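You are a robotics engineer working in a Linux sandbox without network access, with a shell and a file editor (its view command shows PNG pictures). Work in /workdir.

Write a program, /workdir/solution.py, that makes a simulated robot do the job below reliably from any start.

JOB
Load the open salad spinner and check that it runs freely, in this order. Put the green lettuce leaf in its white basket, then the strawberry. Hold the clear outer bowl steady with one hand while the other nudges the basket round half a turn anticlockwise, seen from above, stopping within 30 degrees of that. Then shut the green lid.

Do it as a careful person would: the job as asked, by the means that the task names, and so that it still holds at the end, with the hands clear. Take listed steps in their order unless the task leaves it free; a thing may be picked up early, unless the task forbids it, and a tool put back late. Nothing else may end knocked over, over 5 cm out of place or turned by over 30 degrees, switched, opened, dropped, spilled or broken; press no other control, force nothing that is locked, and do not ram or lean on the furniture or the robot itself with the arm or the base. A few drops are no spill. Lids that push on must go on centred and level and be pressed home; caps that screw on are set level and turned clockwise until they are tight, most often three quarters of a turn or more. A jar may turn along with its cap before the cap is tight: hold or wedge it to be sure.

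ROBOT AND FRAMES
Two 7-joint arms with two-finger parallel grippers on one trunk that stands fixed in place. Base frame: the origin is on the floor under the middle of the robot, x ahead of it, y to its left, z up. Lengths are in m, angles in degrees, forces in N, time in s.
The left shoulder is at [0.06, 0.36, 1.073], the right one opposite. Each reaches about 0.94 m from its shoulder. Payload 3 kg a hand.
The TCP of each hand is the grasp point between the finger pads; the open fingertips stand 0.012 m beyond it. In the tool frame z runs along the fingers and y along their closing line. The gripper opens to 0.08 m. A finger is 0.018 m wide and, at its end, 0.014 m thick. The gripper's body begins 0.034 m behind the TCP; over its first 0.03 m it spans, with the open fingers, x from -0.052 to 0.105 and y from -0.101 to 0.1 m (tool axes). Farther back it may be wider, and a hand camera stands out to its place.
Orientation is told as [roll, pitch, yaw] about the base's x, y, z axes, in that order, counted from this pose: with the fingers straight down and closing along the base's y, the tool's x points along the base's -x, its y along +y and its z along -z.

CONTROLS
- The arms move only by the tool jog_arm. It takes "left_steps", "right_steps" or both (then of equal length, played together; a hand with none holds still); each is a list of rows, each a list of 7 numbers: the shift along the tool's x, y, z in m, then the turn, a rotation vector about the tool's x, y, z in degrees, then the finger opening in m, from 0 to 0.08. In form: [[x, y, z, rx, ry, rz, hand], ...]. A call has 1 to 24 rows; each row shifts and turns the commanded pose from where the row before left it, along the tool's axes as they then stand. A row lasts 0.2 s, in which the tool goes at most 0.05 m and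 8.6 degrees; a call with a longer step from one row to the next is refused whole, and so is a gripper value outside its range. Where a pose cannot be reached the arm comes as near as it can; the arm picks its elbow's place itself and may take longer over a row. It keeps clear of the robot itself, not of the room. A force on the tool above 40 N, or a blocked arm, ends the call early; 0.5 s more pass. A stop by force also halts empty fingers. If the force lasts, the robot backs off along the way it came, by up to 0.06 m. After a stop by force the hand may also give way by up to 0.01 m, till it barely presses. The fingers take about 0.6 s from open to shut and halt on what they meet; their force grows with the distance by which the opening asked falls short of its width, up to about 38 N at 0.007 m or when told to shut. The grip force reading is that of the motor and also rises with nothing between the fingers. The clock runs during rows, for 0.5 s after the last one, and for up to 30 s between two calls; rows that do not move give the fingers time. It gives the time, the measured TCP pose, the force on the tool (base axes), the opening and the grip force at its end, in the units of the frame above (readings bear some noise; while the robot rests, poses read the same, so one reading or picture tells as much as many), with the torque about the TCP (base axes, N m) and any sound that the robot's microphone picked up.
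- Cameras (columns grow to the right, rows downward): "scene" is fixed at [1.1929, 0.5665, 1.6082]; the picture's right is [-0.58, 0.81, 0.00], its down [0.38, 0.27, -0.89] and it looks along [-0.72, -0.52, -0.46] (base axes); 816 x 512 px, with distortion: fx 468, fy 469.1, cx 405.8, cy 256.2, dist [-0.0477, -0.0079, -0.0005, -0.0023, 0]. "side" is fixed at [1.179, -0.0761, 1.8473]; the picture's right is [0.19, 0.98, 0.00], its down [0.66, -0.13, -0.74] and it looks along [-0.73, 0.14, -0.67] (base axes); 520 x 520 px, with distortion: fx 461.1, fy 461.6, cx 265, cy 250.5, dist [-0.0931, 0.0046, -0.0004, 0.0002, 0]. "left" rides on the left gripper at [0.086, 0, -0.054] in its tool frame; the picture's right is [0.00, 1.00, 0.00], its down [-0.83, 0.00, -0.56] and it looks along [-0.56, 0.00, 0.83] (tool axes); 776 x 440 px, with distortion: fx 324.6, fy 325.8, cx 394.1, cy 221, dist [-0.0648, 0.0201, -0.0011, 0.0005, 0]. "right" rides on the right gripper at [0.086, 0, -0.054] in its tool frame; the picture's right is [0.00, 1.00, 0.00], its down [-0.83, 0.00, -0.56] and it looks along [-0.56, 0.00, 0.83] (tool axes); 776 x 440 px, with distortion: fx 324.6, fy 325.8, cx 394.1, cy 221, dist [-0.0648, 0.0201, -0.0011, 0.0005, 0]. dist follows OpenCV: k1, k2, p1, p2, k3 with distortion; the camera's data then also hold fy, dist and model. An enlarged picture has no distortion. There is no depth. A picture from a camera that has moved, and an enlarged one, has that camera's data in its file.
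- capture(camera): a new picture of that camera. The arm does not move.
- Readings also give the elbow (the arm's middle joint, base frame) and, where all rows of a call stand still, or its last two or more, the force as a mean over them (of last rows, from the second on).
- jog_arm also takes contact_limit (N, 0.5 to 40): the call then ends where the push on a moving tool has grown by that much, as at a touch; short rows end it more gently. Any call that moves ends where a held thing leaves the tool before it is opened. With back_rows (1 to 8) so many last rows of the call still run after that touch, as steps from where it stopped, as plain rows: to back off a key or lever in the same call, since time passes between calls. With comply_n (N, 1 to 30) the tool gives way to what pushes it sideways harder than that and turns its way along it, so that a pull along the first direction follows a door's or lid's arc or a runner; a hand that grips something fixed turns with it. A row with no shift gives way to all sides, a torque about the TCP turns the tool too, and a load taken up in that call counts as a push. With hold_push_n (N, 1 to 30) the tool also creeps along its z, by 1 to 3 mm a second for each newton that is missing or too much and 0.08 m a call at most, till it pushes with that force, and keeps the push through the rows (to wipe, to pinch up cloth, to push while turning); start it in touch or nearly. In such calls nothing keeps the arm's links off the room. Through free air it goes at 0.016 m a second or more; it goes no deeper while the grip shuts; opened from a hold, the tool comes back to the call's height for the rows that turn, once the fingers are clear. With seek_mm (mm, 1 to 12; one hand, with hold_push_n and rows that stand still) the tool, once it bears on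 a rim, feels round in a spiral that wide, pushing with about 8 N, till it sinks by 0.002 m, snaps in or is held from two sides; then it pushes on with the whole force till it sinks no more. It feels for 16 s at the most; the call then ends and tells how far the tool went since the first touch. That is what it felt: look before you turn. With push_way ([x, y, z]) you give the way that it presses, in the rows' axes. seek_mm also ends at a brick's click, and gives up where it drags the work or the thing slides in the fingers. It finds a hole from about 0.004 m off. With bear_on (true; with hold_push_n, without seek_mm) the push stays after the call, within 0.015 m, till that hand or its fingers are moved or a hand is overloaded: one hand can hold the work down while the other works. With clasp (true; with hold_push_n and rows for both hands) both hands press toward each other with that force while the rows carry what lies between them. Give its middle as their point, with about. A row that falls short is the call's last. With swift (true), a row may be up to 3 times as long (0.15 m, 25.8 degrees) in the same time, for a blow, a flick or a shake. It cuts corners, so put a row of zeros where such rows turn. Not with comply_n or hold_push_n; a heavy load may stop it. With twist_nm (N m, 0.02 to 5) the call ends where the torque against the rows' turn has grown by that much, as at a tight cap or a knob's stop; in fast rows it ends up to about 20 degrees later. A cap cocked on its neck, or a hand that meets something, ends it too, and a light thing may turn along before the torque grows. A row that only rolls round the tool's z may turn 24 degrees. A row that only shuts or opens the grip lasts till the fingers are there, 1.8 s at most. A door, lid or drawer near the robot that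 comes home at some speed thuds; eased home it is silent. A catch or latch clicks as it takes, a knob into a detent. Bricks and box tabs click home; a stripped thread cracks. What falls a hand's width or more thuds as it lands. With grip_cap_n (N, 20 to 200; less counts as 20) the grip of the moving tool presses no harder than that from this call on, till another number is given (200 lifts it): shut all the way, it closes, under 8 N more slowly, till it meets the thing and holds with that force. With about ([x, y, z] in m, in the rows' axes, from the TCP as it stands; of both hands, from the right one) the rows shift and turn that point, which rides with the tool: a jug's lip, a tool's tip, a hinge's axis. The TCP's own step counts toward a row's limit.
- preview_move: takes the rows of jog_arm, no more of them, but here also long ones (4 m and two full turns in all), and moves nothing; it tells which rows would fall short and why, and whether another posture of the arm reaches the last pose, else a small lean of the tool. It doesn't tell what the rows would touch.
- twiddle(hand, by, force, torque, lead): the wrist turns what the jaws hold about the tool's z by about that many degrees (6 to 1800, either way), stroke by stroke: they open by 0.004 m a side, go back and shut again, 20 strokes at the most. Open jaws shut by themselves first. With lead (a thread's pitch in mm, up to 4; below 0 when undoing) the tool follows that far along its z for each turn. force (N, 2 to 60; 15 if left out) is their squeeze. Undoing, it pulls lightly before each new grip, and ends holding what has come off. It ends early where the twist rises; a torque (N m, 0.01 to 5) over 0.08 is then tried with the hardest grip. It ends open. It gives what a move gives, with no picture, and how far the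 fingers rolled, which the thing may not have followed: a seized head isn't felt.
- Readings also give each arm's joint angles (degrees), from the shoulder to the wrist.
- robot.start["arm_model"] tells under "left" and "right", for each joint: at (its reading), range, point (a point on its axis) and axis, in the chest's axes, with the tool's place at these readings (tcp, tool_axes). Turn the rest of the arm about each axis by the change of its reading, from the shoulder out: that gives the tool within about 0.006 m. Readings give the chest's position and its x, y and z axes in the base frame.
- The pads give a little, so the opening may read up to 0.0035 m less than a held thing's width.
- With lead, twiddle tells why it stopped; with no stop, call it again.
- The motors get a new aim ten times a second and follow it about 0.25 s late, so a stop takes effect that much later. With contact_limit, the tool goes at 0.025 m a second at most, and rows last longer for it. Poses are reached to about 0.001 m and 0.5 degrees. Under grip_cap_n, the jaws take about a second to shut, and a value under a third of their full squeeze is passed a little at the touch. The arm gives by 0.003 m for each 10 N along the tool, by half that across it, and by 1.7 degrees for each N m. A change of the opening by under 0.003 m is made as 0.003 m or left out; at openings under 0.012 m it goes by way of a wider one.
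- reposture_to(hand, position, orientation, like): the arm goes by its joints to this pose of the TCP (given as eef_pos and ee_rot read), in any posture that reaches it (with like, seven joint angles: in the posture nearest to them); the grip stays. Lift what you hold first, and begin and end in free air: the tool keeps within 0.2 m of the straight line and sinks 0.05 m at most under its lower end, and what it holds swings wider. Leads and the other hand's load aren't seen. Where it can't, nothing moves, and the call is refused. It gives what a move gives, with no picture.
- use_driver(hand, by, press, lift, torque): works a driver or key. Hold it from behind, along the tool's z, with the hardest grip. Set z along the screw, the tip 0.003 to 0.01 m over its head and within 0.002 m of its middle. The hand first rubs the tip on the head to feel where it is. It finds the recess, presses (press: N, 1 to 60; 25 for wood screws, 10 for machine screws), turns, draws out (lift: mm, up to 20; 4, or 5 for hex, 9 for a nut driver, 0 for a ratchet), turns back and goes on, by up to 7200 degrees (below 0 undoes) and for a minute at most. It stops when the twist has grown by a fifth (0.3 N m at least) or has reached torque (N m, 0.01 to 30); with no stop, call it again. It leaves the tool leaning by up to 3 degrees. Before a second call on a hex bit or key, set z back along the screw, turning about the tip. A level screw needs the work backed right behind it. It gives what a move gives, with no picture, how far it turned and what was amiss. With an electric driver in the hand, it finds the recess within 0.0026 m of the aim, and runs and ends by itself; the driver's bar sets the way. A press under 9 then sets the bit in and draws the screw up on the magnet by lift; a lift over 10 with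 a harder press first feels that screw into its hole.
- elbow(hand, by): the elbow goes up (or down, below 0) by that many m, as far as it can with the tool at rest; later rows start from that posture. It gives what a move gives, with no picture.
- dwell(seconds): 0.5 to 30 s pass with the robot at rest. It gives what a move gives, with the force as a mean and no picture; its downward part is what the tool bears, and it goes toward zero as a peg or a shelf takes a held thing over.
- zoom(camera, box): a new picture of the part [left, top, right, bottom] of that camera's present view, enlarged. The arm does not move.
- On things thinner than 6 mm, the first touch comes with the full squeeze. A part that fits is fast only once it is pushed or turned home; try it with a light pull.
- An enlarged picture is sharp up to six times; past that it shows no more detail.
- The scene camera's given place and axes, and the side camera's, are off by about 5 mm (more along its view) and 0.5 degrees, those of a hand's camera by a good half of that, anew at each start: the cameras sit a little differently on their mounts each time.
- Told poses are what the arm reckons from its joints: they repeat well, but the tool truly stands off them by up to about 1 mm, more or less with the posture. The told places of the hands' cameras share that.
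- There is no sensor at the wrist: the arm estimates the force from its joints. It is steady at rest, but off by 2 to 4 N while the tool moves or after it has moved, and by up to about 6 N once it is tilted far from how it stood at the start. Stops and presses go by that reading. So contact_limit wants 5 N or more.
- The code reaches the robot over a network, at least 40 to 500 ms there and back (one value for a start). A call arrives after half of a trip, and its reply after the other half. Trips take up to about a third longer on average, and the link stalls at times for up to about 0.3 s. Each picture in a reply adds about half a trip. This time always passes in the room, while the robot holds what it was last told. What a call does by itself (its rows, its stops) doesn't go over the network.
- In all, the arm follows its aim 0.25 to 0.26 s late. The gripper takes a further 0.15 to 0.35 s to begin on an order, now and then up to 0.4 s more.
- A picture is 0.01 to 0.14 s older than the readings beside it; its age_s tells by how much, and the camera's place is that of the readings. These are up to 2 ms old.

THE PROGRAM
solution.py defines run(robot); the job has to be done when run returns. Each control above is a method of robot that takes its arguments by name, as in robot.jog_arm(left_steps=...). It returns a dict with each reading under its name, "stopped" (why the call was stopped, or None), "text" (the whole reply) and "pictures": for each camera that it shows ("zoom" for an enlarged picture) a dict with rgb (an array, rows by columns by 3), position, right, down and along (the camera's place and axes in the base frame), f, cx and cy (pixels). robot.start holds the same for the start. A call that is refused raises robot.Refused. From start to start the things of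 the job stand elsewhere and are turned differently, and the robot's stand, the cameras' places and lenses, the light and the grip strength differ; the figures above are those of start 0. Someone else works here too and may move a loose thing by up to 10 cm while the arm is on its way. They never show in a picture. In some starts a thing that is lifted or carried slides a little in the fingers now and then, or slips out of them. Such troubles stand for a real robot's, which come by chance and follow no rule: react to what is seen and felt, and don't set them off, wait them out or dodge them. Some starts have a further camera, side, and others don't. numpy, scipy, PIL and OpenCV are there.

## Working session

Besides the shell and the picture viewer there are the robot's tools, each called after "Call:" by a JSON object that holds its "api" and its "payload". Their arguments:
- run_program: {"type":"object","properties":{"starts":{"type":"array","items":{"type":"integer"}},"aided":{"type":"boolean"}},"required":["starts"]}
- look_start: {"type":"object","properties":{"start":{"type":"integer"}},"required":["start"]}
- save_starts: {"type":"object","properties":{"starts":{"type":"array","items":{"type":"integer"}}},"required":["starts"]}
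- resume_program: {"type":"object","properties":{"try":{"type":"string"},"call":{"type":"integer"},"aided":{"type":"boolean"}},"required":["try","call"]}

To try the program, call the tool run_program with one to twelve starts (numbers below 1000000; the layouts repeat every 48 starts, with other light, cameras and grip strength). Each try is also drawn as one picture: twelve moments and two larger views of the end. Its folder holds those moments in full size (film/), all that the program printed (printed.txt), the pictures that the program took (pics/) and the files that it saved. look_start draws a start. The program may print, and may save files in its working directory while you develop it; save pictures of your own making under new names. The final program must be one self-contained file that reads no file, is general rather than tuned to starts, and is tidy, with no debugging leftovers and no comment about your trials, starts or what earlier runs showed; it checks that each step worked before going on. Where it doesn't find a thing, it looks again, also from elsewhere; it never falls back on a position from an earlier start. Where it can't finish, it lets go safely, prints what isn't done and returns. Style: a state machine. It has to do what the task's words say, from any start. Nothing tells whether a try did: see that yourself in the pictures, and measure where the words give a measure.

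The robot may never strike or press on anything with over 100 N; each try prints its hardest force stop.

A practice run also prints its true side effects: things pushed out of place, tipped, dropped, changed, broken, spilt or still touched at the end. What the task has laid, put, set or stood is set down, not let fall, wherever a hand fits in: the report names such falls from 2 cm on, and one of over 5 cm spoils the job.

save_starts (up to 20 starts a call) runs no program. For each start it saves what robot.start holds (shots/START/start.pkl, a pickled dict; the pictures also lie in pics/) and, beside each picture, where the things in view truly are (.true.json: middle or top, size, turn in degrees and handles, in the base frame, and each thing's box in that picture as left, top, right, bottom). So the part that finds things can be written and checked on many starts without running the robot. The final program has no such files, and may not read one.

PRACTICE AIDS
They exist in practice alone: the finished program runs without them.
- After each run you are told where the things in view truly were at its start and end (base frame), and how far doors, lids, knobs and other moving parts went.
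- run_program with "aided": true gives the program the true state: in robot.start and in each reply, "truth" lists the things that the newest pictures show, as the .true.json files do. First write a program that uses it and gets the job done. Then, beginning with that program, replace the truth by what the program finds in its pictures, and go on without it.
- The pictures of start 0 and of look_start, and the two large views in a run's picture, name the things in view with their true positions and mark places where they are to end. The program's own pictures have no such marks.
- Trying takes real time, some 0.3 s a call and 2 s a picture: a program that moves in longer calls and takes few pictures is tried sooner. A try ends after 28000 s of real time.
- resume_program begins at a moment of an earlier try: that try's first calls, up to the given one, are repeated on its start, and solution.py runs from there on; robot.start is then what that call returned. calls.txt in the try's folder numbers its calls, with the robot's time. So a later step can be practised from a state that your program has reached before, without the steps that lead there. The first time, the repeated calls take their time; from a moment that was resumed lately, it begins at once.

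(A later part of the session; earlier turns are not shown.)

```bash
cd /workdir; cat src/c_arm.py src/d_moves.py
```

```text
# ---------------------------------------------------------------- the arms and what is round them

def mirrored(spheres, signs):
    return np.r_[spheres, spheres * (*signs, 1)]


# The right arm's links behind joints 3 to 6, from the shoulder, with the arm straight up.  The left is its mirror image.
LINKS = {2: beads(((0, 0, 0.14), (0, 0, 0.22), 0.065, 2), ((0.05, 0.04, 0.28), (0.083, 0.055, 0.316), 0.062, 2)),
         3: beads(((0.083, -0.055, 0.316), (0.03, -0.025, 0.38), 0.062, 2), ((0, 0, 0.385), (0, 0, 0.48), 0.062, 3)),
         4: beads(((0, 0.025, 0.53), (0, 0.07, 0.57), 0.045, 2), ((0, 0.085, 0.61), (0, 0.09, 0.65), 0.036, 2),
                  ((0, 0.075, 0.70), (0, 0.03, 0.70), 0.056, 2)),
         5: beads(((0, -0.005, 0.70), (-0.045, 0, 0.70), 0.052, 2), ((-0.088, 0, 0.665), (-0.088, 0, 0.715), 0.054, 2))}
# The gripper without its fingers, in the tool frame.
PALM = np.r_[
    beads(((0, -0.084, -0.052), (0, 0.084, -0.052), 0.018, 13), ((0, -0.068, -0.09), (0, 0.068, -0.09), 0.03, 5),
          ((-0.036, 0, -0.061), (-0.036, 0, -0.072), 0.018, 2), ((0.045, 0, -0.098), (0.07, 0, -0.086), 0.016, 2),
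          ((0.092, 0, -0.068), (0.092, 0, -0.068), 0.022, 1), ((0, 0, -0.125), (0, 0, -0.155), 0.048, 2)),
    mirrored(beads(((0, 0.084, -0.068), (0, 0.084, -0.10), 0.0185, 3),
                   ((-0.011, 0.094, -0.042), (0.011, 0.094, -0.042), 0.006, 2),
                   ((-0.048, 0.012, -0.05), (-0.048, 0.012, -0.05), 0.005, 1)), (1, -1, 1))]
BULGE = beads(((-0.012, 0.06, -0.135), (0.012, 0.06, -0.135), 0.028, 2))      # on the left wrist; mirrored on the right
# The whole hand, coarsely.
HULL = beads(((0, -0.072, -0.072), (0, 0.072, -0.072), 0.044, 4), ((0.092, 0, -0.068), (0.092, 0, -0.068), 0.024, 1),
             ((0, 0, -0.135), (0, 0, -0.135), 0.06, 1), ((0, -0.015, -0.012), (0, 0.015, -0.012), 0.025, 2))
FINGER = beads(((0, 0.007, 0.003), (0, 0.008, -0.009), 0.009, 2), ((0, 0.013, -0.024), (0, 0.013, -0.024), 0.013, 1))
ROOMY_RANGES = rad([[-120, 120], [-85, 92], [-150, 150], [34, 165], [-155, 155], [-25, 170], [-200, 110]])


class Arm:
    """One arm's kinematics, for many postures at once."""

    def __init__(self, hand, start):
        model = start["arm_model"][hand]
        chest, axes = np.array(start["chest position"]), np.array(start["chest axes"])
        self.hand, self.side = hand, 1 if hand == "left" else -1
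        self.points, self.axes = chest + np.array(model["point"]) @ axes, unit(np.array(model["axis"]) @ axes)
        rots, shifts = self.frames(-rad(model["at"]))
        self.tcp = rots[6] @ (chest + np.array(model["tcp"]) @ axes) + shifts[6]
        self.tool = rots[6] @ (np.array(model["tool_axes"]) @ axes).T
        self.points, self.axes = apply(rots, self.points) + shifts, apply(rots, self.axes)
        self.shoulder = self.points[0]
        self.links = {joint: spheres * (1, -self.side, 1, 1) + (*self.shoulder, 0) for joint, spheres in LINKS.items()}
        self.palm = np.r_[PALM, BULGE * (1, self.side, 1, 1)]
        self.radii = np.concatenate([spheres[:, 3] for spheres in LINKS.values()])
        self.senses = np.sign(self.axes.sum(1))
        self.low, self.high = np.clip(ROOMY_RANGES.T, *rad(model["range"]).T)

    def frames(self, q):
        """The rotations and shifts that take each link from the straight arm to these postures."""
        rots, shifts = [np.eye(3)], [np.zeros(3)]
        for joint in range(7):
            rots.append(rots[-1] @ turn(self.axes[joint], q[..., joint]))
            shifts.append(shifts[-1] + (rots[-2] - rots[-1]) @ self.points[joint])
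        return np.stack(rots[1:], -3), np.stack(shifts[1:], -2)

    def pose(self, q, frames=None):
        rots, shifts = frames or self.frames(q)
        return rots[..., 6, :, :] @ self.tcp + shifts[..., 6, :], rots[..., 6, :, :] @ self.tool

    def reach(self, q, position, rot, steps, free=False):
        """Move postures to poses by the least joint motion.  Gives them, and by how much they miss."""
        for step in range(steps + 1):
            rots, shifts = self.frames(q)
            tcp, tool = self.pose(q, (rots, shifts))
            swing = np.cross(tool, rot, axis=-2).sum(-1) / 2
            angle = np.arctan2(norm(swing), ((tool * rot).sum((-1, -2)) - 1) / 2)
            error = np.concatenate([position - tcp, 0.2 * angle[..., None] * unit(swing)], -1)
            if step == steps:
                return q, norm(error)
            axes = apply(rots, self.axes)
            effect = np.concatenate([np.cross(axes, tcp[..., None, :] - apply(rots, self.points) - shifts), 0.2 * axes], -1)
            damping = (1e-5 + 0.05 * norm(error) ** 2)[..., None, None] * np.eye(6)
            change = (effect @ np.linalg.solve(effect.swapaxes(-1, -2) @ effect + damping, error[..., None]))[..., 0]
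            q = q + change if free else np.clip(q + change, self.low, self.high)

    def follow(self, q, positions, rots):
        """The postures that jogging through these poses leads to, and the worst miss or overrun of a range."""
        postures, fault = [], 0
        for i in range(positions.shape[-2]):
            q, miss = self.reach(q, positions[..., i, :], rots[..., i, :, :], 2, free=True)
            postures.append(q)
            fault = np.maximum(fault, miss + 0.1 * np.maximum(self.low - q, q - self.high).max(-1).clip(0))
        return np.stack(postures, -2), fault

    def guesses(self, rng, positions):
        """Postures with the elbow up that point roughly at these places."""
        q = rng.normal(rad([0, 35, 0, 80, 0, 80, -45]), rad([30, 20, 45, 20, 60, 40, 90]), (len(positions), 7))
        way = positions - self.shoulder
        q[:, 0] += self.senses[0] * np.arctan2(way[:, 1], way[:, 0]) - 0.5 * q[:, 2]
        return np.clip(q, self.low, self.high)

    def spheres(self, q, *on_tool):
        """Centres and radii of the spheres round the links, and of each further set that rides on the tool."""
        rots, shifts = self.frames(q)
        tcp, tool = self.pose(q, (rots, shifts))
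        links = np.concatenate([s[:, :3] @ rots[..., j, :, :].swapaxes(-1, -2) + shifts[..., j, None, :]
                                for j, s in self.links.items()], -2)
        return [(links, self.radii)] + [(s[:, :3] @ tool.swapaxes(-1, -2) + tcp[..., None, :], s[:, 3]) for s in on_tool]

    def outline(self, q):
        """Coarse spheres round the arm in one posture, or in several."""
        return np.vstack([np.c_[centres.reshape(-1, 3), np.resize(radii, centres.size // 3)]
                          for centres, radii in self.spheres(q, HULL)])


def to_spheres(points, spheres):
    if not len(spheres):
        return np.ones(points.shape[:-1])
    return (cdist(spheres[:, :3], points.reshape(-1, 3)) - spheres[:, 3:]).min(0).reshape(points.shape[:-1])


class World:
    """What one arm has to keep clear of.

    Beyond the job's things the counter bears others that are not modelled, so straying there counts as a risk.
    """
    TRUNK = np.r_[beads(((-0.05, 0, 0.8), (-0.05, 0, 1.45), 0.05, 9), ((-0.04, -0.06, 1.49), (-0.04, 0.06, 1.49), 0.06, 3)),
                  mirrored(beads(((0.06, 0.36, 0.85), (0.06, 0.36, 0.95), 0.09, 2)), (1, -1, 1))]
    CLUTTER_Z = COUNTER_Z + 0.26
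    WAYS = heading(np.linspace(0, 2 * np.pi, 24, endpoint=False))

    def __init__(self, arm, other_arm, spinner, lying=(), free_spots=()):
        self.arm, self.spinner = arm, spinner
        self.robot = np.r_[other_arm, self.TRUNK]
        self.lying = np.array(lying)
        free = np.array([[*arm.shoulder, 0.5], [*arm.shoulder * (1, -1, 1), 0.5], [*spinner.centre, LID_R + 0.06],
                         *([*spot, 0.06] for spot in free_spots)])
        self.bounds = (self.WAYS @ free[:, :3].T + free[:, 3]).max(1, keepdims=True)

    def stray(self, *parts):
        """How far these sets of spheres reach into space where other things may stand."""
        stray = 0
        for centres, radii in parts:
            beyond = (self.WAYS @ centres.reshape(-1, 3).T - self.bounds).max(0).reshape(centres.shape[:-1]) + radii
            depth = np.maximum(np.minimum(beyond, self.CLUTTER_Z - centres[..., 2] + radii), beyond - 0.17)
            stray = np.maximum(stray, depth.max(-1))
        return stray

    def judge(self, q, opening, load=(), touches="", lid=None, leeway=np.inf):
        """For each posture: the least room beyond the needed margins, and a cost for narrow or risky places."""
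        fingers = np.vstack([mirrored(FINGER + (0, opening / 2, 0, 0), (1, -1, 1)), *load])
        links, hull, palm, fingers = self.arm.spheres(q, HULL, self.arm.palm, fingers)
        lid = None if lid is None else lid[..., None]
        things = {"counter": lambda p: np.minimum(p[..., 2] - COUNTER_Z, to_spheres(p, self.lying) - 0.004),
                  "bowl": self.spinner.to_bowl, "lid": lambda p: self.spinner.to_lid(p, lid) - 0.005}

        def room(part, *distances):
            return np.minimum.reduce([(distance(part[0]) - part[1]).min(-1) for distance in distances])

        close = np.minimum(room(palm, *things.values()), room(fingers, *(things[k] for k in things if k != touches))) - 0.003
        wide = np.minimum.reduce([room(links, *things.values()) - 0.010,
                                  room(hull, lambda p: norm(p - self.arm.shoulder) - 0.16),
                                  *(room(part, lambda p: to_spheres(p, self.robot)) - 0.02 for part in (links, hull))])
        stray = self.stray(links, hull)
        unease = 0.6 * np.exp(-close.clip(0) / 0.005) + 1.5 * np.exp(-wide.clip(0) / 0.015) + (stray / 0.03) ** 2
        return np.minimum.reduce([close, wide, leeway - stray]), unease


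# ---------------------------------------------------------------- planning

@dataclass(frozen=True)
class Move:
    """A family of tool paths.  path(*numbers) gives positions, rotations and a cost of its own."""
    path: object
    bounds: list
    opening: float
    load: object = ()                 # spheres round what the fingers hold (tool frame)
    touches: str = ""                 # what the fingers may touch
    lid: object = None                # gives the lid's angles along the path, where the move changes them
    leeway: float = np.inf            # how far the arm may stray


@dataclass(frozen=True)
class Plan:
    hand: str
    numbers: np.ndarray
    positions: np.ndarray
    rots: np.ndarray
    postures: np.ndarray
    cost: float
    fault: float                      # by how much it misses a pose or cuts into a margin

    @property
    def sound(self):
        return self.fault < 0.0006

    @property
    def usable(self):
        return self.fault < 0.004

    @property
    def rank(self):
        return self.cost if self.sound else 1000 + self.fault


def effort(change):
    return norm(change * (1.0, 1.0, 0.8, 0.8, 0.5, 0.5, 0.3))


def assess(world, move, numbers, seeds, present, steps):
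    """Plans for these members of a move's family, each begun in the posture that its seed leads to."""
    positions, rots, cost = move.path(*numbers.T)
    first, _ = world.arm.reach(seeds, positions[:, 0], rots[:, 0], steps)
    postures, fault = world.arm.follow(first, positions, rots)
    slack, unease = np.full(len(numbers), -0.1), np.zeros(len(numbers))
    near = np.flatnonzero(fault <= max(0.03, np.quantile(fault, 0.1)))
    lid = move.lid and move.lid(*numbers[near].T)
    room, narrow = world.judge(postures[near], move.opening, move.load, move.touches, lid, move.leeway)
    slack[near], unease[near] = room.min(1), narrow.max(1) + 0.6 * np.exp(-room[:, 0].clip(0) / 0.015)
    cost = cost + unease + 0.25 * effort(first - present) + 0.3 * effort(np.diff(postures, axis=1)).sum(1)
    return [Plan(world.arm.hand, *plan) for plan in zip(numbers, positions, rots, postures, cost, fault + (-slack).clip(0))]


def sample(world, move, present, rng, fine=150):
    """Plans from all over a move's family, the most promising first.  A fault is fined at that rate."""
    low, high = np.array(move.bounds).T
    numbers = rng.uniform(low, high, (2000, len(low)))
    plans = assess(world, move, numbers, world.arm.guesses(rng, move.path(*numbers.T)[0][:, 0]), present, 14)
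    return sorted(plans, key=lambda plan: plan.cost + fine * plan.fault)


def refine(world, move, leaders, present, rng, fine=150, spread=0.12):
    """The best plan that an evolution strategy finds from these; the weaker lines die out on the way."""
    low, high = np.array(move.bounds).T
    scale = np.r_[np.minimum(high - low, 2.0), 3.0]      # the last number swivels the elbow
    tribes = [(0.0, plan.numbers, plan.postures[0], spread ** 2 * np.eye(len(scale))) for plan in leaders]
    fittest = []
    for generation in range(32):
        if generation in (6, 12, 20):
            tribes = sorted(tribes, key=lambda tribe: tribe[0])[:(len(tribes) + 1) // 2]
            if generation > 6 and min(plan.rank for plan in fittest) < 1.2:
                break
        size = min(256 // len(tribes), 48)
        _, means, postures, spreads = (np.array(part) for part in zip(*tribes))
        steps = rng.normal(size=(len(tribes), size, len(scale))) @ np.linalg.cholesky(spreads).swapaxes(1, 2)
        numbers = (means[:, None] + steps[..., :-1] * scale[:-1]).clip(low, high).reshape(-1, len(low))
        seeds = (postures[:, None] + steps[..., -1:] * scale[-1] * np.eye(7)[2]).reshape(-1, 7)
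        plans = assess(world, move, numbers, seeds, present, 5)
        fittest.append(min(plans, key=lambda plan: plan.rank))
        fitness = np.reshape([plan.cost + fine * 1.1 ** (generation + 3) * plan.fault for plan in plans], (-1, size))
        for i, elite in enumerate(np.argsort(fitness)[:, :size // 4]):
            chosen = [plans[i * size + k] for k in elite]
            tribes[i] = (fitness[i, elite].mean(), np.mean([plan.numbers for plan in chosen], 0), chosen[0].postures[0],
                         0.65 * spreads[i] + 0.38 * steps[i, elite].T @ steps[i, elite] / len(elite))
    return min(fittest, key=lambda plan: plan.rank)


def search(world, move, present, rng):
    """The best plan for a move, from leaders in unlike postures.  A hard move gets further goes."""
    best = None
    for fine, good_enough in ((150, 4), (300, 1000), (3000, 1000), (3000, np.inf)):
        leaders = []
        for plan in sample(world, move, present, rng, fine)[:300]:
            if len(leaders) < 16 and all(effort(plan.postures[0] - other.postures[0]) > 0.45 for other in leaders):
                leaders.append(plan)
        best = min(filter(None, (best, refine(world, move, leaders, present, rng, fine))), key=lambda plan: plan.rank)
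        if best.rank < good_enough or best.fault > 0.03:
            return best


def route(world, start, goal, rng, opening, load=()):
    """Postures from start to goal, joined by straight joint moves that keep clear.  None if none is found."""
    arm = world.arm
    ends = np.array([start, goal])
    least = min(0.006, world.judge(ends, opening, load)[0].min() - 0.002)
    places = arm.pose(ends)[0] + 1e-6 * np.eye(2, 3)

    def risk(q):
        room, unease = world.judge(q, opening, load)
        tcp, tool = arm.pose(q)
        cost = unease + 6 * np.exp(-room.clip(0) / 0.015) + 2 * (1 + tool[..., 2, 2])
        if len(load):                 # carry it low, and over the counter between the two ends
            cost = cost + (to_segment(tcp, *places) / 0.1) ** 2
        return np.where(room >= least, cost, np.inf)

    def cheapest(nodes, joins):
        """The cheapest chain from the first node to the last along these joins, with its price."""
        i, j = np.nonzero(np.triu(joins | joins.T, 1))
        lengths, prices = effort(nodes[j] - nodes[i]), np.zeros(joins.shape)
        for part in np.array_split(np.arange(len(i)), len(i) // 300 + 1):
            counts = (lengths[part] / 0.035).astype(int) + 2
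            q = np.vstack([np.linspace(nodes[i[k]], nodes[j[k]], count) for k, count in zip(part, counts)])
            risks = np.add.reduceat(risk(q), np.cumsum(counts) - counts) / counts
            prices[i[part], j[part]] = np.where(np.isfinite(risks), 0.25 + lengths[part] * (1 + risks), 0)
        reached, before = dijkstra(prices, directed=False, indices=len(nodes) - 1, return_predecessors=True)
        chain = [0]
        while before[chain[-1]] >= 0:
            chain.append(before[chain[-1]])
        return nodes[chain], reached[0]

    def shortened(chain):
        """The chain, improved by trying postures near it."""
        for spread in (0.15, 0.08):
            nodes = np.repeat(chain, [1] + [9] * (len(chain) - 2) + [1], 0)
            loose = np.r_[False, (np.diff(nodes, axis=0) == 0).all(1)]
            nodes[loose] = (nodes[loose] + spread * rng.normal(size=nodes[loose].shape)).clip(arm.low, arm.high)
            stage = np.cumsum(~loose)
            chain, _ = cheapest(nodes, np.isin(stage[:, None] - stage, (1, 2)) | np.outer(~loose, ~loose))
        return chain

    chain, price = cheapest(ends, np.ones((2, 2), bool))
    if price < 0.4 + 2 * effort(goal - start):
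        return chain
    for count, spread in ((150, 0.05), (500, 0.13), (800, 0.16), (1200, 0.22)):
        share = rng.uniform(-0.2, 1.2, (count, 1)).clip(0, 1)
        nodes = start + share * (goal - start) + spread * rng.random((count, 1)) * rng.normal(0, (2, 2, 3, 2, 3, 3, 7), (count, 7))
        aside = spread * np.c_[rng.normal(0, 0.8, (count, 2)), rng.uniform(-0.3, 3, count)]
        nodes = nodes.clip(arm.low, arm.high)
        nodes = arm.reach(nodes, places[0] + share * (places[1] - places[0]) + aside, arm.pose(nodes)[1], 6)[0]
        nodes = np.r_[[start], nodes[np.isfinite(risk(nodes))], [goal]]
        order = np.argsort(np.argsort(effort(nodes[:, None] - nodes)))
        chain, price = cheapest(nodes, order <= np.r_[100, np.full(len(nodes) - 2, 7), 100][:, None])
        if np.isfinite(price):
            return shortened(chain)
    return None


# ---------------------------------------------------------------- the moves

CAMERA_PLACE = np.array([0.086, 0, -0.0545])
CAMERA_LEAN = rad(34.2)               # of a hand camera's view from the tool's z
ALL_ROUND = (-3.6, 3.6)
STROKE = rad(30)
TAB_GRIP, TAB_RISE = 0.275, 0.003     # where the fingers take the tab: from the hinge, and toward the lid's top


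def posed(yaw, pitch=0.0, roll=0.0):
    """Fingers down, then leant about their closing line (pitch) and across it (roll), then turned."""
    return turn(Z, yaw) @ turn(Y, pitch) @ turn(X, roll) @ FINGERS_DOWN


def lowest_corner(rot, width):
    """How far fingertips that span this width reach below the TCP."""
    return np.abs(rot[..., 2, :]) @ (FINGER_HALF, width / 2, FINGERTIP)


def looking(target, spinner, distances, slant):
    """Aim the hand's camera at a target, with a clear line of sight."""
    def path(bearing, tilt, yaw, distance):
        rot = turn(Z, bearing) @ turn(Y, tilt) @ posed(yaw - bearing, CAMERA_LEAN)
        back = apply(turn(Z, bearing) @ turn(Y, tilt), Z)
        sight = target + distance[:, None, None] * np.linspace(0.2, 1, 14)[:, None] * back[:, None]
        blocked = (0.04 - spinner.to_lid(sight).min(1)).clip(0)
        position = sight[:, -1] - rot @ CAMERA_PLACE
        return position[:, None], rot[:, None], 1.5 * (tilt / slant) ** 2 + 150 * blocked + 3 * (1 + rot[:, 2, 2])
    return Move(path, [ALL_ROUND, (0, slant), ALL_ROUND, distances], 0.08)


def grasping(food, seen, leeway):
    """Come down on food that lies on the counter, with the fingers to either side of its length."""
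    opening = min(food.length + 0.025, 0.08)

    def path(yaw, pitch, roll, shift, *detour):
        rot = posed(seen.axis + yaw, pitch, roll)
        position = seen.position + shift[:, None] * heading(seen.axis) - 0.005 * rot[..., 2]
        position[:, 2] = np.maximum(position[:, 2], COUNTER_Z + 0.0015 + lowest_corner(rot, opening + 0.028))
        leg = apply(rot, np.stack(detour, -1) - 0.075 * Z)
        leg[:, 2] = leg[:, 2].clip(0)
        hover = -0.035 * rot[..., 2]
        hover[:, 2] = hover[:, 2].clip(food.height + 0.008)
        positions = (position[:, None] + np.array([1, 0.66, 0.33, 0, 0, 0])[:, None] * leg[:, None]
                     + np.array([1, 1, 1, 1, 0.5, 0])[:, None] * hover[:, None])
        askew = seen.axis_known * wrap(2 * yaw) / 2 / food.askew
        cost = ((pitch / lean) ** 2 + (roll / rad(12)) ** 2 + (shift / 0.005) ** 2 + askew ** 2
                + (askew / 3.5) ** 10 + (norm(np.stack(detour, -1)) / 0.06) ** 2)
        return positions, np.repeat(rot[:, None], 6, 1), cost
    lean, roll, shift = (rad(28), 0.0, 0.008) if food is LEAF else (rad(45), rad(12), 0.0)
    bounds = [ALL_ROUND, (-rad(70), rad(70)), (-roll, roll), (-shift, shift), (-0.05, 0.06), (-0.07, 0.07), (0, 0.05)]
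    return Move(path, bounds, opening, touches="counter", leeway=leeway)


def placing(food, load, spinner, taken=()):
    """Reach as deep into the basket as the hand fits, near its middle and beside what lies there."""
    length = unit(load[-1, :3] - load[0, :3])

    def path(yaw, pitch, roll, along, across, height):
        rot = posed(yaw, pitch, roll)
        position = spinner.centre + apply(turn(Z, yaw), np.stack([along, across + 0.096 * roll, height], -1))
        drop = (position + 0.006 * rot[..., 2]) * (1, 1, 0)
        off = norm(drop - spinner.centre)
        cost = 90 * (height - 0.955).clip(0) + 200 * (off - (0.04 if food is LEAF else 0.028)).clip(0)
        if food is LEAF:
            cost = cost + 40 * (0.028 - off).clip(0) + (rot[:, 2] @ length / 0.65) ** 4
        for a, b in taken:
            cost = cost + 40 * (0.04 - to_segment(drop, a, b)).clip(0)
        lift = np.linspace(1, 0, 7)[:, None] ** 1.5 * (RIM_Z + 0.035 + food.reach - height)[:, None, None] * Z
        return position[:, None] + lift, np.repeat(rot[:, None], 7, 1), cost
    bounds = [ALL_ROUND, (-rad(48), rad(48)), (-rad(30), rad(30)), (-0.055, 0.055), (-0.025, 0.025), (0.95, 1.035)]
    return Move(path, bounds, food.width + 0.012, load)


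def holding(spinner):
    """Pinch the bowl's rim square on one of its flats, so that it is not twisted, and above the basket's ring."""
    def path(aside, flip, pitch):
        bearing = spinner.facing + FLAT * (aside // FLAT + 0.5)
        rot = turn(Z, bearing) @ turn(Y, WALL_LEAN) @ posed(np.where(flip > 0, np.pi / 2, -np.pi / 2), pitch)
        above = lowest_corner(rot, 0.0)[:, None] - 0.006
        position = spinner.centre + (RIM_R + np.tan(WALL_LEAN) * above) * heading(bearing) + (RIM_Z + above) * Z
        positions = position[:, None] - np.array([[0.07], [0.045], [0.02], [0]]) * rot[:, None, :, 2]
        return positions, np.repeat(rot[:, None], 4, 1), (pitch / rad(20)) ** 2
    return Move(path, [ALL_ROUND, (-1, 1), (-rad(35), rad(35))], 0.018, touches="bowl")


def nudging(spinner):
    """Rest the shut fingertips on the basket's ring and take it along, anticlockwise."""
    def path(bearing, yaw, lean, sway):
        bearings = bearing[:, None] + STROKE * np.array([-0.5, -0.5, -0.5, -0.17, 0.17, 0.5, 0.5])
        local = turn(Y, lean) @ turn(X, sway) @ posed(yaw)
        tip = FINGERTIP * local[..., 2]
        width = np.abs(local[:, 0, :2]) @ (FINGER_HALF, 0.014)
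        offset = (RING_R - (width - 0.006).clip(0) / 2)[:, None] * X - tip
        offset[:, 2] = RING_TOP + lowest_corner(local, 0.028)
        positions = spinner.centre + apply(turn(Z, bearings), offset[:, None])
        positions[..., 2] += (0.06, 0.015, 0, 0, 0, 0, 0.015)
        return positions, turn(Z, bearings) @ local[:, None], (lean / rad(12)) ** 2 + (sway / rad(25)) ** 2
    return Move(path, [ALL_ROUND, ALL_ROUND, (-rad(20), rad(20)), (-rad(40), rad(40))], 0.0, touches="bowl")


def shutting(spinner, ends):
    """Take the lid's tab by its side edges and lead it down; the pads swivel on it as the hand's angle changes."""
    share = np.r_[0, 0, np.linspace(0, 1, 10), 1]
    backed = np.r_[0.06, 0.03, np.zeros(10), 0.05][:, None]

    def lid(end, *_):
        return spinner.lid + share * (end - spinner.lid)[:, None]

    def path(end, flip, first, middle, last, roll):
        hinge, radial, lateral, top = spinner.frame(lid(end))
        swivel = first[:, None] + share * (last - first)[:, None] + 4 * share * (1 - share) * middle[:, None]
        back = np.cos(swivel)[..., None] * top + np.sin(swivel)[..., None] * radial
        closing = np.where(flip > 0, 1, -1)[:, None, None] * lateral + 0 * back
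        rots = np.stack([np.cross(back, closing), closing, -back], -1) @ turn(X, roll)[:, None]
        cost = (10 * (end - ends[0]) + 1.0 * (end > ends[0] + 0.01) + 0.3 * np.abs(np.diff(swivel)).sum(1)
                + 50 * (np.abs(swivel - rad(90)).max(1) - rad(125)).clip(0) + (roll / rad(8)) ** 2)
        return hinge + TAB_GRIP * radial + TAB_RISE * top - backed * rots[..., 2], rots, cost
    bounds = [ends, (-1, 1), (-rad(35), rad(215)), (-rad(45), rad(45)), (-rad(35), rad(215)), (-rad(12), rad(12))]
    return Move(path, bounds, TAB_WIDTH + 0.02, touches="lid", lid=lid)


def resting(arm, outward=55):
    """A high posture, turned by so many degrees to the arm's own side."""
    return rad([arm.senses[0] * arm.side * outward, -25, 0, 82, 0, 122, 0])
```

```bash
cd /workdir; cat src/e_rig.py src/z_dev.py; cat show.sh; cat build.py
```

```text
# ---------------------------------------------------------------- the robot

JAW_STEP = 0.003                      # the fingers make no smaller steps


def degrees_between(rot, other):
    """The turn from one rotation to another, as a rotation vector in the first one's axes."""
    return Rotation.from_matrix(rot.T @ other).as_rotvec(degrees=True)


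class Rig:
    """The robot, with its newest readings and what its hands were last told."""

    def __init__(self, robot):
        self.robot, self.readings = robot, robot.start
        pictures = robot.start["pictures"]
        self.arms = {hand: Arm(hand, robot.start) for hand in HANDS}
        self.told = {hand: self.pose(hand) for hand in HANDS}
        self.opening = {hand: min(self.gap(hand), 0.08) for hand in HANDS}
        self.mounts = {hand: mount_error(pictures[hand], *self.pose(hand)) for hand in HANDS}
        self.fixed_cameras = [camera for camera in pictures if camera not in HANDS]
        self.first_views = [self.view_of(camera, picture) for camera, picture in pictures.items()]

    def read(self, hand, name):
        return np.array(self.readings[f"{hand}_{name}"], float)[()]

    def pose(self, hand):
        rot = Rotation.from_euler("xyz", self.read(hand, "ee_rot"), degrees=True).as_matrix()
        return self.read(hand, "eef_pos"), rot @ FINGERS_DOWN

    def gap(self, hand):
        return self.read(hand, "finger_gap")

    def posture(self, hand):
        return rad(self.read(hand, "joint angles"))

    def view_of(self, camera, picture):
        if camera in HANDS:
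            return View(picture, self.pose(camera)[1] @ self.mounts[camera])
        return View(picture, fixed=True)

    def view(self, camera):
        reply = self.robot.capture(camera=camera)
        dev_truth(reply)  # dev
        return self.view_of(camera, reply["pictures"][camera])

    def fixed_views(self):
        return [self.view(camera) for camera in self.fixed_cameras]

    def call(self, hand, goal, control, /, **arguments):
        """Run a control that takes a hand to a pose.  Gives why it did not get there, or None."""
        self.readings = getattr(self.robot, control)(**arguments)
        position, rot = self.pose(hand)
        off = norm(position - goal[0]) + 0.0017 * norm(degrees_between(rot, goal[1]))
        why = self.readings["stopped"] or (f"the {hand} hand fell short" if off > 0.012 else None)
        self.told[hand] = (position, rot) if why else goal
        dev_call(self, hand, control, goal, arguments)  # dev
        return why

    def jog(self, hand, positions, rots, step=0.025, **options):
        """Take a hand along straight lines through these poses.  Gives why it stopped, or None."""
        here, facing = self.told[hand]
        rows = []
        for position, rot in zip(positions, rots):
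            count = int(max(norm(position - here) / step, norm(degrees_between(facing, rot)) / 5)) + 1
            for left in range(count, 0, -1):
                shift, swing = ((position - here) @ facing / left).round(4), (degrees_between(facing, rot) / left).round(1)
                here, facing = here + facing @ shift, facing @ Rotation.from_rotvec(swing, degrees=True).as_matrix()
                rows.append(([*shift.tolist(), *swing.tolist(), self.opening[hand]], (here, facing)))
        for first in range(0, len(rows), 24):
            steps, poses = zip(*rows[first:first + 24])
            why = self.call(hand, poses[-1], "jog_arm", **{f"{hand}_steps": list(steps)}, **options)
            if why:
                return why
        return None

    def move(self, hand, positions, rots, **options):
        """As jog, where nothing should stop the hand."""
        why = self.jog(hand, positions, rots, **options)
        if why:
            raise Trouble(why)

    def grip(self, hand, opening):
        """Set the fingers' opening, with the grip capped as low as it goes.  Gives the grip force."""
        self.opening[hand] = float(np.clip(opening, 0, 0.08))
        rows = [[0.0] * 6 + [self.opening[hand]]] * 3
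        self.call(hand, self.told[hand], "jog_arm", grip_cap_n=20, **{f"{hand}_steps": rows})
        return self.read(hand, "grasp_force")

    def narrow(self, hand):
        """Close the fingers by their smallest step, which a slightly smaller order is rounded up to.

        Gives the grip force: where there is any, as a mean of several readings.
        """
        forces = [self.grip(hand, self.gap(hand) - JAW_STEP + 0.0004)]
        while 0.4 < np.mean(forces) < 2.5 and len(forces) < 5:
            self.readings = self.robot.dwell(seconds=0.5)
            forces.append(self.read(hand, "grasp_force"))
        dev_print("        forces", *forces) if len(forces) > 1 else 0  # dev
        return np.mean(forces)

    def swing(self, hand, q, halvings=3):
        """Take an arm to a nearby posture by a straight joint move.  One that is refused is made in halves."""
        position, rot = self.arms[hand].pose(q)
        orientation = Rotation.from_matrix(rot @ FINGERS_DOWN).as_euler("xyz", degrees=True)
        try:
            why = self.call(hand, (position, rot), "reposture_to", hand=hand, position=position.tolist(),
                            orientation=orientation.tolist(), like=np.degrees(q).tolist())
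        except self.robot.Refused:
            dev_print("    REFUSED swing")  # dev
            if not halvings:
                raise
            self.swing(hand, (self.posture(hand) + q) / 2, halvings - 1)
            return self.swing(hand, q, halvings - 1)
        if why:
            raise Trouble(why)


np.set_printoptions(precision=4, suppress=True, linewidth=220)
_T = {}; _LOG = []
def dev_print(*a): print(*a)
def dev_state(job, state):
    if not _T: dev_truth(job.rig.robot.start)
    _LOG.append(state.__name__); print('STATE', state.__name__, job.rig.readings['time_s'])
def dev_end(job):
    print(' ' * 1900); print('STATES', ' '.join(s for s in _LOG if s != 'choose'), )
def dev_truth(reply):
    th = {t['name']: t for t in reply.get('truth', []) if 'top' not in t}
    out = []
    for k, t in th.items():
        if k in ('lettuce leaf', 'strawberry', 'salad spinner'): v = (t['centre'], t['yaw'], t['tilt'])
        elif k in ('salad spinner basket', 'salad spinner lid'): v = t['now']
        else: continue
        if k not in _T or _T[k]['v'] != v: out.append('%s %s' % (k.split()[-1], v))
        _T[k] = dict(t, v=v)
    if out: print('        truth', ' | '.join(out))
def dev_spinner(sp):
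    if 'salad spinner basket' in _T and 'salad spinner lid' in _T:
        c = np.array(_T['salad spinner basket']['pivot']); h = np.array(_T['salad spinner lid']['pivot']) - c
        print('    spinner', sp.centre[:2], '%.1f' % np.degrees(sp.facing), 'ERR', ((sp.centre - c)[:2] * 1000).round(1), '%.1f' % np.degrees(wrap(sp.facing - np.arctan2(h[1], h[0]))))
    else: print('    spinner', sp.centre[:2], '%.1f' % np.degrees(sp.facing))
def dev_food(food, seen):
    t = _T.get(food.name)
    print('    food', food.name, seen.position[:2], '%.0f w %.2f eyes %d' % (np.degrees(seen.axis), seen.weight, seen.eyes),
          *(['ERR', ((seen.position - t['centre'])[:2] * 1000).round(1), '%.0f' % (np.degrees(wrap(2 * (seen.axis - rad(t['yaw'] + 90)))) / 2)] if t else []))
def dev_contents(job, c):
    print('    contents', ['%.2f' % m.sum() for m in c.maps.values()], 'turned %.0f' % np.degrees(job.turned), 'true', _T.get('salad spinner basket', {}).get('now'))
def dev_view(rig, hand):
    rig.view(hand)
def dev_call(rig, hand, control, goal, arguments):
    r = rig.readings; p, R = rig.pose(hand)
    extra = [l for l in r['text'].split('\n') if 'heard' in l or 'reach' in l]
    print('      %6.1f %s %s at %s off %s F %s gap %.4f/%.4f %.1f N' % (r['time_s'], hand, control[:6], p, ((p - goal[0]) * 1000).round(1), rig.read(hand, 'wrist_force'),
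          r[hand + '_finger_gap'], rig.opening[hand], r[hand + '_grasp_force']), (r['stopped'] or '')[:90], *extra)
def dev_plan(plan, move):
    print('    plan', move.path.__qualname__.split('.')[0], plan.hand, 'cost %.2f fault %.4f' % (plan.cost, plan.fault), plan.numbers.round(3), np.degrees(plan.postures[0]).round())
#!/bin/bash
# condensed log of a run
grep -v "repost" $1/printed.txt | grep -vE "^ +$|STATE choose" | awk '/jog_ar/ && !/stopped|heard|reach/ {next} {print}' | cut -c1-${2:-190}
import sys,glob,re
dev='final' not in sys.argv
fs=sorted(glob.glob('/workdir/src/*.py'))
s=''.join(open(f).read() for f in fs if dev or not f.endswith('z_dev.py'))
if not dev: s=''.join(l for l in s.splitlines(True) if not l.rstrip().endswith('# dev'))
open('/workdir/solution.py','w').write(s); compile(s,'s','exec'); print(len(s.splitlines()),'lines')
```

```bash
cd /workdir; ./show.sh runs/047_start117 200 | sed -n 1,140p
```

```text
        truth leaf ([0.733, -0.27, 0.904], -46.0, 0) | strawberry ([0.741, 0.407, 0.914], 150.0, 0) | spinner ([0.654, 0.2, 0.964], 9.0, 0) | basket -0.0 | lid 105.0
STATE survey 0.0
    spinner score 2.91
    spinner [0.6527 0.1885] 98.9 ERR [-2.3 -4.5] -0.1
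    food lettuce leaf [ 0.7417 -0.267 ] 42 w 3.77 eyes 4 ERR [8.7 3. ] -2
STATE pick 0.0
    plan grasping right cost 2.91 fault 0.0000 [-0.108 -0.311  0.    -0.     0.002  0.007  0.   ] [ 13.  14.  -8. 113.  17.  39. -43.]
    plan placing right cost 1.85 fault 0.0006 [-1.127  0.079  0.329  0.006 -0.003  0.961] [ 57.  54. -36.  42.  30.  71.  99.]
    food lettuce leaf [ 0.7455 -0.2585] 42 w 0.78 eyes 1 ERR [12.5 11.5] -2
    plan grasping right cost 2.56 fault 0.0000 [-0.108 -0.311  0.    -0.     0.002  0.007  0.   ] [ 11.  15.  -5. 112.  16.  39. -41.]
    food lettuce leaf [ 0.7469 -0.2577] 42 w 0.71 eyes 1 ERR [13.9 12.3] -2
        forces 0.8 0.4 0.4 0.4 0.4
        forces 1.6 1.3 0.8 0.9 0.7
        65.3 right jog_ar at [ 0.7441 -0.2598  0.9154] off [ 0.2 -0.2  0.3] F [ 1.4 -1.5  0.2] gap 0.0423/0.0421 2.2 N stopped in row 3 (right hand): the held thing left the tool; the commanded pose i
        forces 2.2 1.6 2.4 1.6 1.9
STATE place 72.5
        truth leaf ([0.673, 0.212, 1.108], -148.0, 29)
    ring score 0.41
    spinner [0.6539 0.1919] 98.9 ERR [-1.1 -1.1] -0.1
    plan placing right cost 1.46 fault 0.0012 [-1.127  0.079  0.329  0.006 -0.003  0.961] [ 55.  55. -33.  39.  28.  72. 100.]
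        truth leaf ([0.674, 0.216, 0.957], -148.0, 29)
STATE inspect 90.3
    plan looking right cost 0.56 fault 0.0000 [ 1.83   0.082 -1.355  0.323] [ 49.  49. -31.  44.  51.  84. 105.]
        truth leaf ([0.674, 0.222, 0.92], -143.0, 0)
    ring score 0.68
    spinner [0.6543 0.1915] 98.9 ERR [-0.7 -1.5] -0.1
    lid score 0.05
    spinner [0.6543 0.1915] 98.9 ERR [-0.7 -1.5] -0.1
    contents ['1.09', '0.00'] turned 0 true -0.0
STATE seek 92.7
    plan looking right cost 0.50 fault 0.0000 [ 1.887  0.061 -1.317  0.323] [ 47.  49. -29.  43.  51.  85. 102.]
    ring score 0.74
    spinner [0.6543 0.1916] 98.9 ERR [-0.7 -1.4] -0.1
    lid score 0.07
    spinner [0.6543 0.1916] 98.9 ERR [-0.7 -1.4] -0.1
    contents ['1.11', '0.00'] turned 0 true -0.0
    plan looking right cost 2.28 fault 0.0000 [-1.525  0.532 -3.188  0.479] [  51.   50.  -23.   35.   17.   54. -130.]
    food strawberry [0.7419 0.4083] 0 w 0.93 eyes 1 ERR [0.9 1.3] -60
STATE pick 103.5
    plan grasping left cost 7.76 fault 0.0041 [ 2.372  0.982 -0.204  0.    -0.012 -0.004  0.022] [ -89.   61.   71.  129.  -64.    1. -200.]
    plan grasping right cost 6.19 fault 0.1445 [ 0.362 -1.044 -0.061  0.    -0.039  0.022  0.043] [ 74.  72. -48.  54.  -1.  11.  55.]
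pick: the strawberry is out of reach
STATE recover 103.5
STATE survey 103.5
    spinner score 2.61
    spinner [0.6543 0.1916] 98.9 ERR [-0.7 -1.4] -0.1
    food strawberry [0.7419 0.4082] 0 w 3.04 eyes 3 ERR [0.9 1.2] -60
STATE pick 103.5
    plan grasping left cost 7.65 fault 0.0028 [ 2.363  0.993 -0.206  0.    -0.012 -0.011  0.005] [ -76.   51.   61.  103. -154.  -22.  -99.]
    plan placing left cost 1.71 fault 0.0000 [-1.123  0.099 -0.295  0.001  0.002  0.96 ] [ -8.  21.  27.  90.  -2.  87. -44.]
    plan grasping right cost 6.32 fault 0.1436 [-2.826  1.083 -0.075  0.    -0.004 -0.057  0.005] [  73.   81.  -54.   36.    8.   25. -122.]
    REFUSED swing
    REFUSED swing
    REFUSED swing
    food strawberry [0.7403 0.4063] 65 w 0.95 eyes 1 ERR [-0.7 -0.7] 5
    plan grasping left cost 16.01 fault 0.0062 [ 0.699  1.038 -0.209  0.    -0.031  0.063  0.017] [  8.  23. -36. 119.  81.  76.  37.]
pick: the left hand has no room for it
STATE recover 141.9
STATE survey 141.9
    spinner score 0.98
    spinner [0.6543 0.1916] 98.9 ERR [-0.7 -1.4] -0.1
    food strawberry [0.7406 0.4062] 65 w 2.21 eyes 2 ERR [-0.4 -0.8] 5
STATE pick 141.9
    plan grasping left cost 15.07 fault 0.0061 [ 0.698  1.037 -0.209  0.    -0.015  0.041  0.016] [  2.  23. -29. 115.  79.  75.  40.]
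    plan grasping right cost 6.26 fault 0.1489 [-3.378  0.701  0.104  0.    -0.045 -0.038  0.007] [  57.   67.  -12.   43.    4.   31. -176.]
pick: the strawberry is out of reach
STATE recover 141.9
STATE survey 141.9
    spinner score 0.95
    spinner [0.6543 0.1916] 98.9 ERR [-0.7 -1.4] -0.1
    food strawberry [0.7403 0.4064] 65 w 2.21 eyes 2 ERR [-0.7 -0.6] 5
STATE pick 141.9
    plan grasping left cost 10.29 fault 0.0004 [ 3.162 -0.442 -0.015  0.    -0.023 -0.022  0.011] [-54.  84. 102.  69. -63. 107. -92.]
    plan placing left cost 1.74 fault 0.0005 [-2.78   0.101  0.293  0.004 -0.002  0.96 ] [-102.  -17.  114.  112.   34.   51. -165.]
    plan grasping right cost 5.79 fault 0.1481 [-0.227 -0.67   0.066  0.     0.037 -0.033  0.016] [ 39.  70.  14.  35.  -4.  38. -11.]
    food strawberry [0.7397 0.4026] 55 w 0.95 eyes 1 ERR [-1.3 -4.4] -5
    plan grasping left cost 9.99 fault 0.0006 [ 3.273 -0.456  0.024  0.    -0.032 -0.026  0.01 ] [-57.  85. 103.  73. -62. 106. -93.]
    food strawberry [0.7399 0.4031] 55 w 0.95 eyes 1 ERR [-1.1 -3.9] -5
    plan grasping left cost 10.10 fault 0.0014 [ 3.273 -0.456  0.024  0.    -0.032 -0.026  0.01 ] [-57.  82.  99.  73. -58. 103. -95.]
    food strawberry [0.7403 0.4027] 5 w 0.92 eyes 1 ERR [-0.7 -4.3] -55
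pick: the strawberry has been moved
STATE recover 177.9
STATE survey 181.6
    spinner score 1.28
    spinner [0.6543 0.1916] 98.9 ERR [-0.7 -1.4] -0.1
    food strawberry [0.7398 0.4027] 50 w 2.22 eyes 2 ERR [-1.2 -4.3] -10
STATE pick 181.6
    plan grasping left cost 10.24 fault 0.0000 [ 3.249 -0.457  0.076  0.    -0.03  -0.015  0.021] [ -56.   84.  101.   72.  -61.  104. -100.]
    plan placing left cost 1.54 fault 0.0005 [-2.012  0.07  -0.294  0.005  0.003  0.959] [ -9.  20.  31.  92. -15.  88. -89.]
    plan grasping right cost 8.74 fault 0.1433 [-0.265 -1.088 -0.194  0.     0.06   0.044  0.014] [ 70.  83. -48.  33.  -5.  25.  58.]
    food strawberry [0.7397 0.4033] 50 w 0.95 eyes 1 ERR [-1.3 -3.7] -10
    plan grasping left cost 10.33 fault 0.0008 [ 3.249 -0.457  0.076  0.    -0.03  -0.015  0.021] [ -56.   81.   97.   72.  -56.  101. -101.]
    food strawberry [0.7397 0.4017] 10 w 0.95 eyes 1 ERR [-1.3 -5.3] -50
pick: the strawberry has been moved
STATE recover 195.2
STATE survey 198.7
    spinner score 1.12
    spinner [0.6543 0.1916] 98.9 ERR [-0.7 -1.4] -0.1
    food strawberry [0.7399 0.403 ] 50 w 2.20 eyes 2 ERR [-1.1 -4. ] -10
STATE pick 198.7
    plan grasping left cost 10.11 fault 0.0005 [-3.011 -0.453  0.066  0.    -0.027 -0.015  0.018] [ -55.   84.  100.   71.  -61.  104. -100.]
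    plan placing left cost 1.62 fault 0.0001 [-1.002  0.1   -0.296  0.002  0.002  0.96 ] [ -3.  20.  21.  90.   2.  86. -39.]
    plan grasping right cost 6.49 fault 0.1441 [-3.479  0.948  0.028  0.     0.006  0.012  0.019] [  68.   85.  -63.   32.   44.   29. -157.]
    food strawberry [0.7398 0.4031] 50 w 0.95 eyes 1 ERR [-1.2 -3.9] -10
    plan grasping left cost 10.11 fault 0.0005 [-2.987 -0.453  0.054  0.    -0.031 -0.019  0.019] [-56.  85. 102.  72. -61. 104. -97.]
    food strawberry [0.7397 0.4032] 50 w 0.94 eyes 1 ERR [-1.3 -3.8] -10
    plan grasping left cost 10.04 fault 0.0005 [-3.01  -0.451  0.062  0.    -0.029 -0.016  0.017] [-55.  85. 102.  71. -62. 105. -99.]
    food strawberry [0.7397 0.4034] 50 w 0.95 eyes 1 ERR [-1.3 -3.6] -10
    plan grasping left cost 10.18 fault 0.0004 [-3.038 -0.453  0.079  0.    -0.028 -0.022  0.015] [ -57.   85.  102.   72.  -61.  105. -100.]
    food strawberry [0.7397 0.403 ] 50 w 0.96 eyes 1 ERR [-1.3 -4. ] -10
    plan grasping left cost 10.19 fault 0.0014 [-3.038 -0.453  0.079  0.    -0.028 -0.022  0.015] [ -58.   81.   98.   73.  -57.  102. -101.]
    food strawberry [0.7397 0.4021] 5 w 0.95 eyes 1 ERR [-1.3 -4.9] -55
pick: the strawberry has been moved
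STATE recover 217.3
STATE survey 220.9
    spinner score 1.23
    spinner [0.6543 0.1916] 98.9 ERR [-0.7 -1.4] -0.1
    food strawberry [0.7398 0.4034] 50 w 2.21 eyes 2 ERR [-1.2 -3.6] -10
STATE pick 220.9
    plan grasping left cost 10.29 fault 0.0004 [-2.989 -0.454  0.049  0.    -0.023 -0.016  0.031] [-56.  85. 100.  72. -62. 104. -98.]
    plan placing left cost 1.63 fault 0.0005 [-2.103  0.118 -0.293 -0.     0.003  0.959] [ 14.  17.   5.  93. -11.  85. -98.]
    plan grasping right cost 7.82 fault 0.1472 [-3.6    0.996  0.098  0.    -0.047  0.001  0.014] [  73.   78.  -47.   42.   -0.   27. -125.]
    food strawberry [0.7395 0.403 ] 50 w 0.95 eyes 1 ERR [-1.5 -4. ] -10
    plan grasping left cost 10.15 fault 0.0005 [-2.968 -0.458  0.047  0.    -0.025 -0.012  0.026] [-55.  86. 102.  71. -63. 105. -97.]
    food strawberry [0.7396 0.4025] 50 w 0.96 eyes 1 ERR [-1.4 -4.5] -10
    plan grasping left cost 10.07 fault 0.0002 [-3.017 -0.455  0.068  0.    -0.029 -0.012  0.017] [-55.  84. 102.  70. -62. 105. -99.]
    food strawberry [0.7399 0.4035] 50 w 0.95 eyes 1 ERR [-1.1 -3.5] -10
    plan grasping left cost 10.26 fault 0.0009 [-3.017 -0.455  0.068  0.    -0.029 -0.012  0.017] [ -55.   81.   97.   70.  -57.  102. -101.]
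    food strawberry [0.7396 0.4021] 5 w 0.94 eyes 1 ERR [-1.4 -4.9] -55
pick: the strawberry has been moved
STATE recover 237.6
STATE survey 241.2
    spinner score 1.27
    spinner [0.6543 0.1916] 98.9 ERR [-0.7 -1.4] -0.1
    food strawberry [0.7398 0.4034] 50 w 2.20 eyes 2 ERR [-1.2 -3.6] -10
STATE pick 241.2
    plan grasping left cost 10.19 fault 0.0002 [-2.993 -0.454  0.053  0.    -0.028 -0.016  0.015] [-55.  84. 101.  70. -61. 105. -98.]
    plan placing left cost 1.59 fault 0.0005 [-2.103  0.139 -0.287 -0.002  0.002  0.96 ] [ -9.  19.  32.  93. -20.  86. -92.]
    plan grasping right cost 10.64 fault 0.1324 [-0.557 -1.157  0.024  0.     0.06   0.07   0.013] [ 75.  89. -66.  30.   9.  29.  69.]
    food strawberry [0.7396 0.4031] 50 w 0.95 eyes 1 ERR [-1.4 -3.9] -10
```

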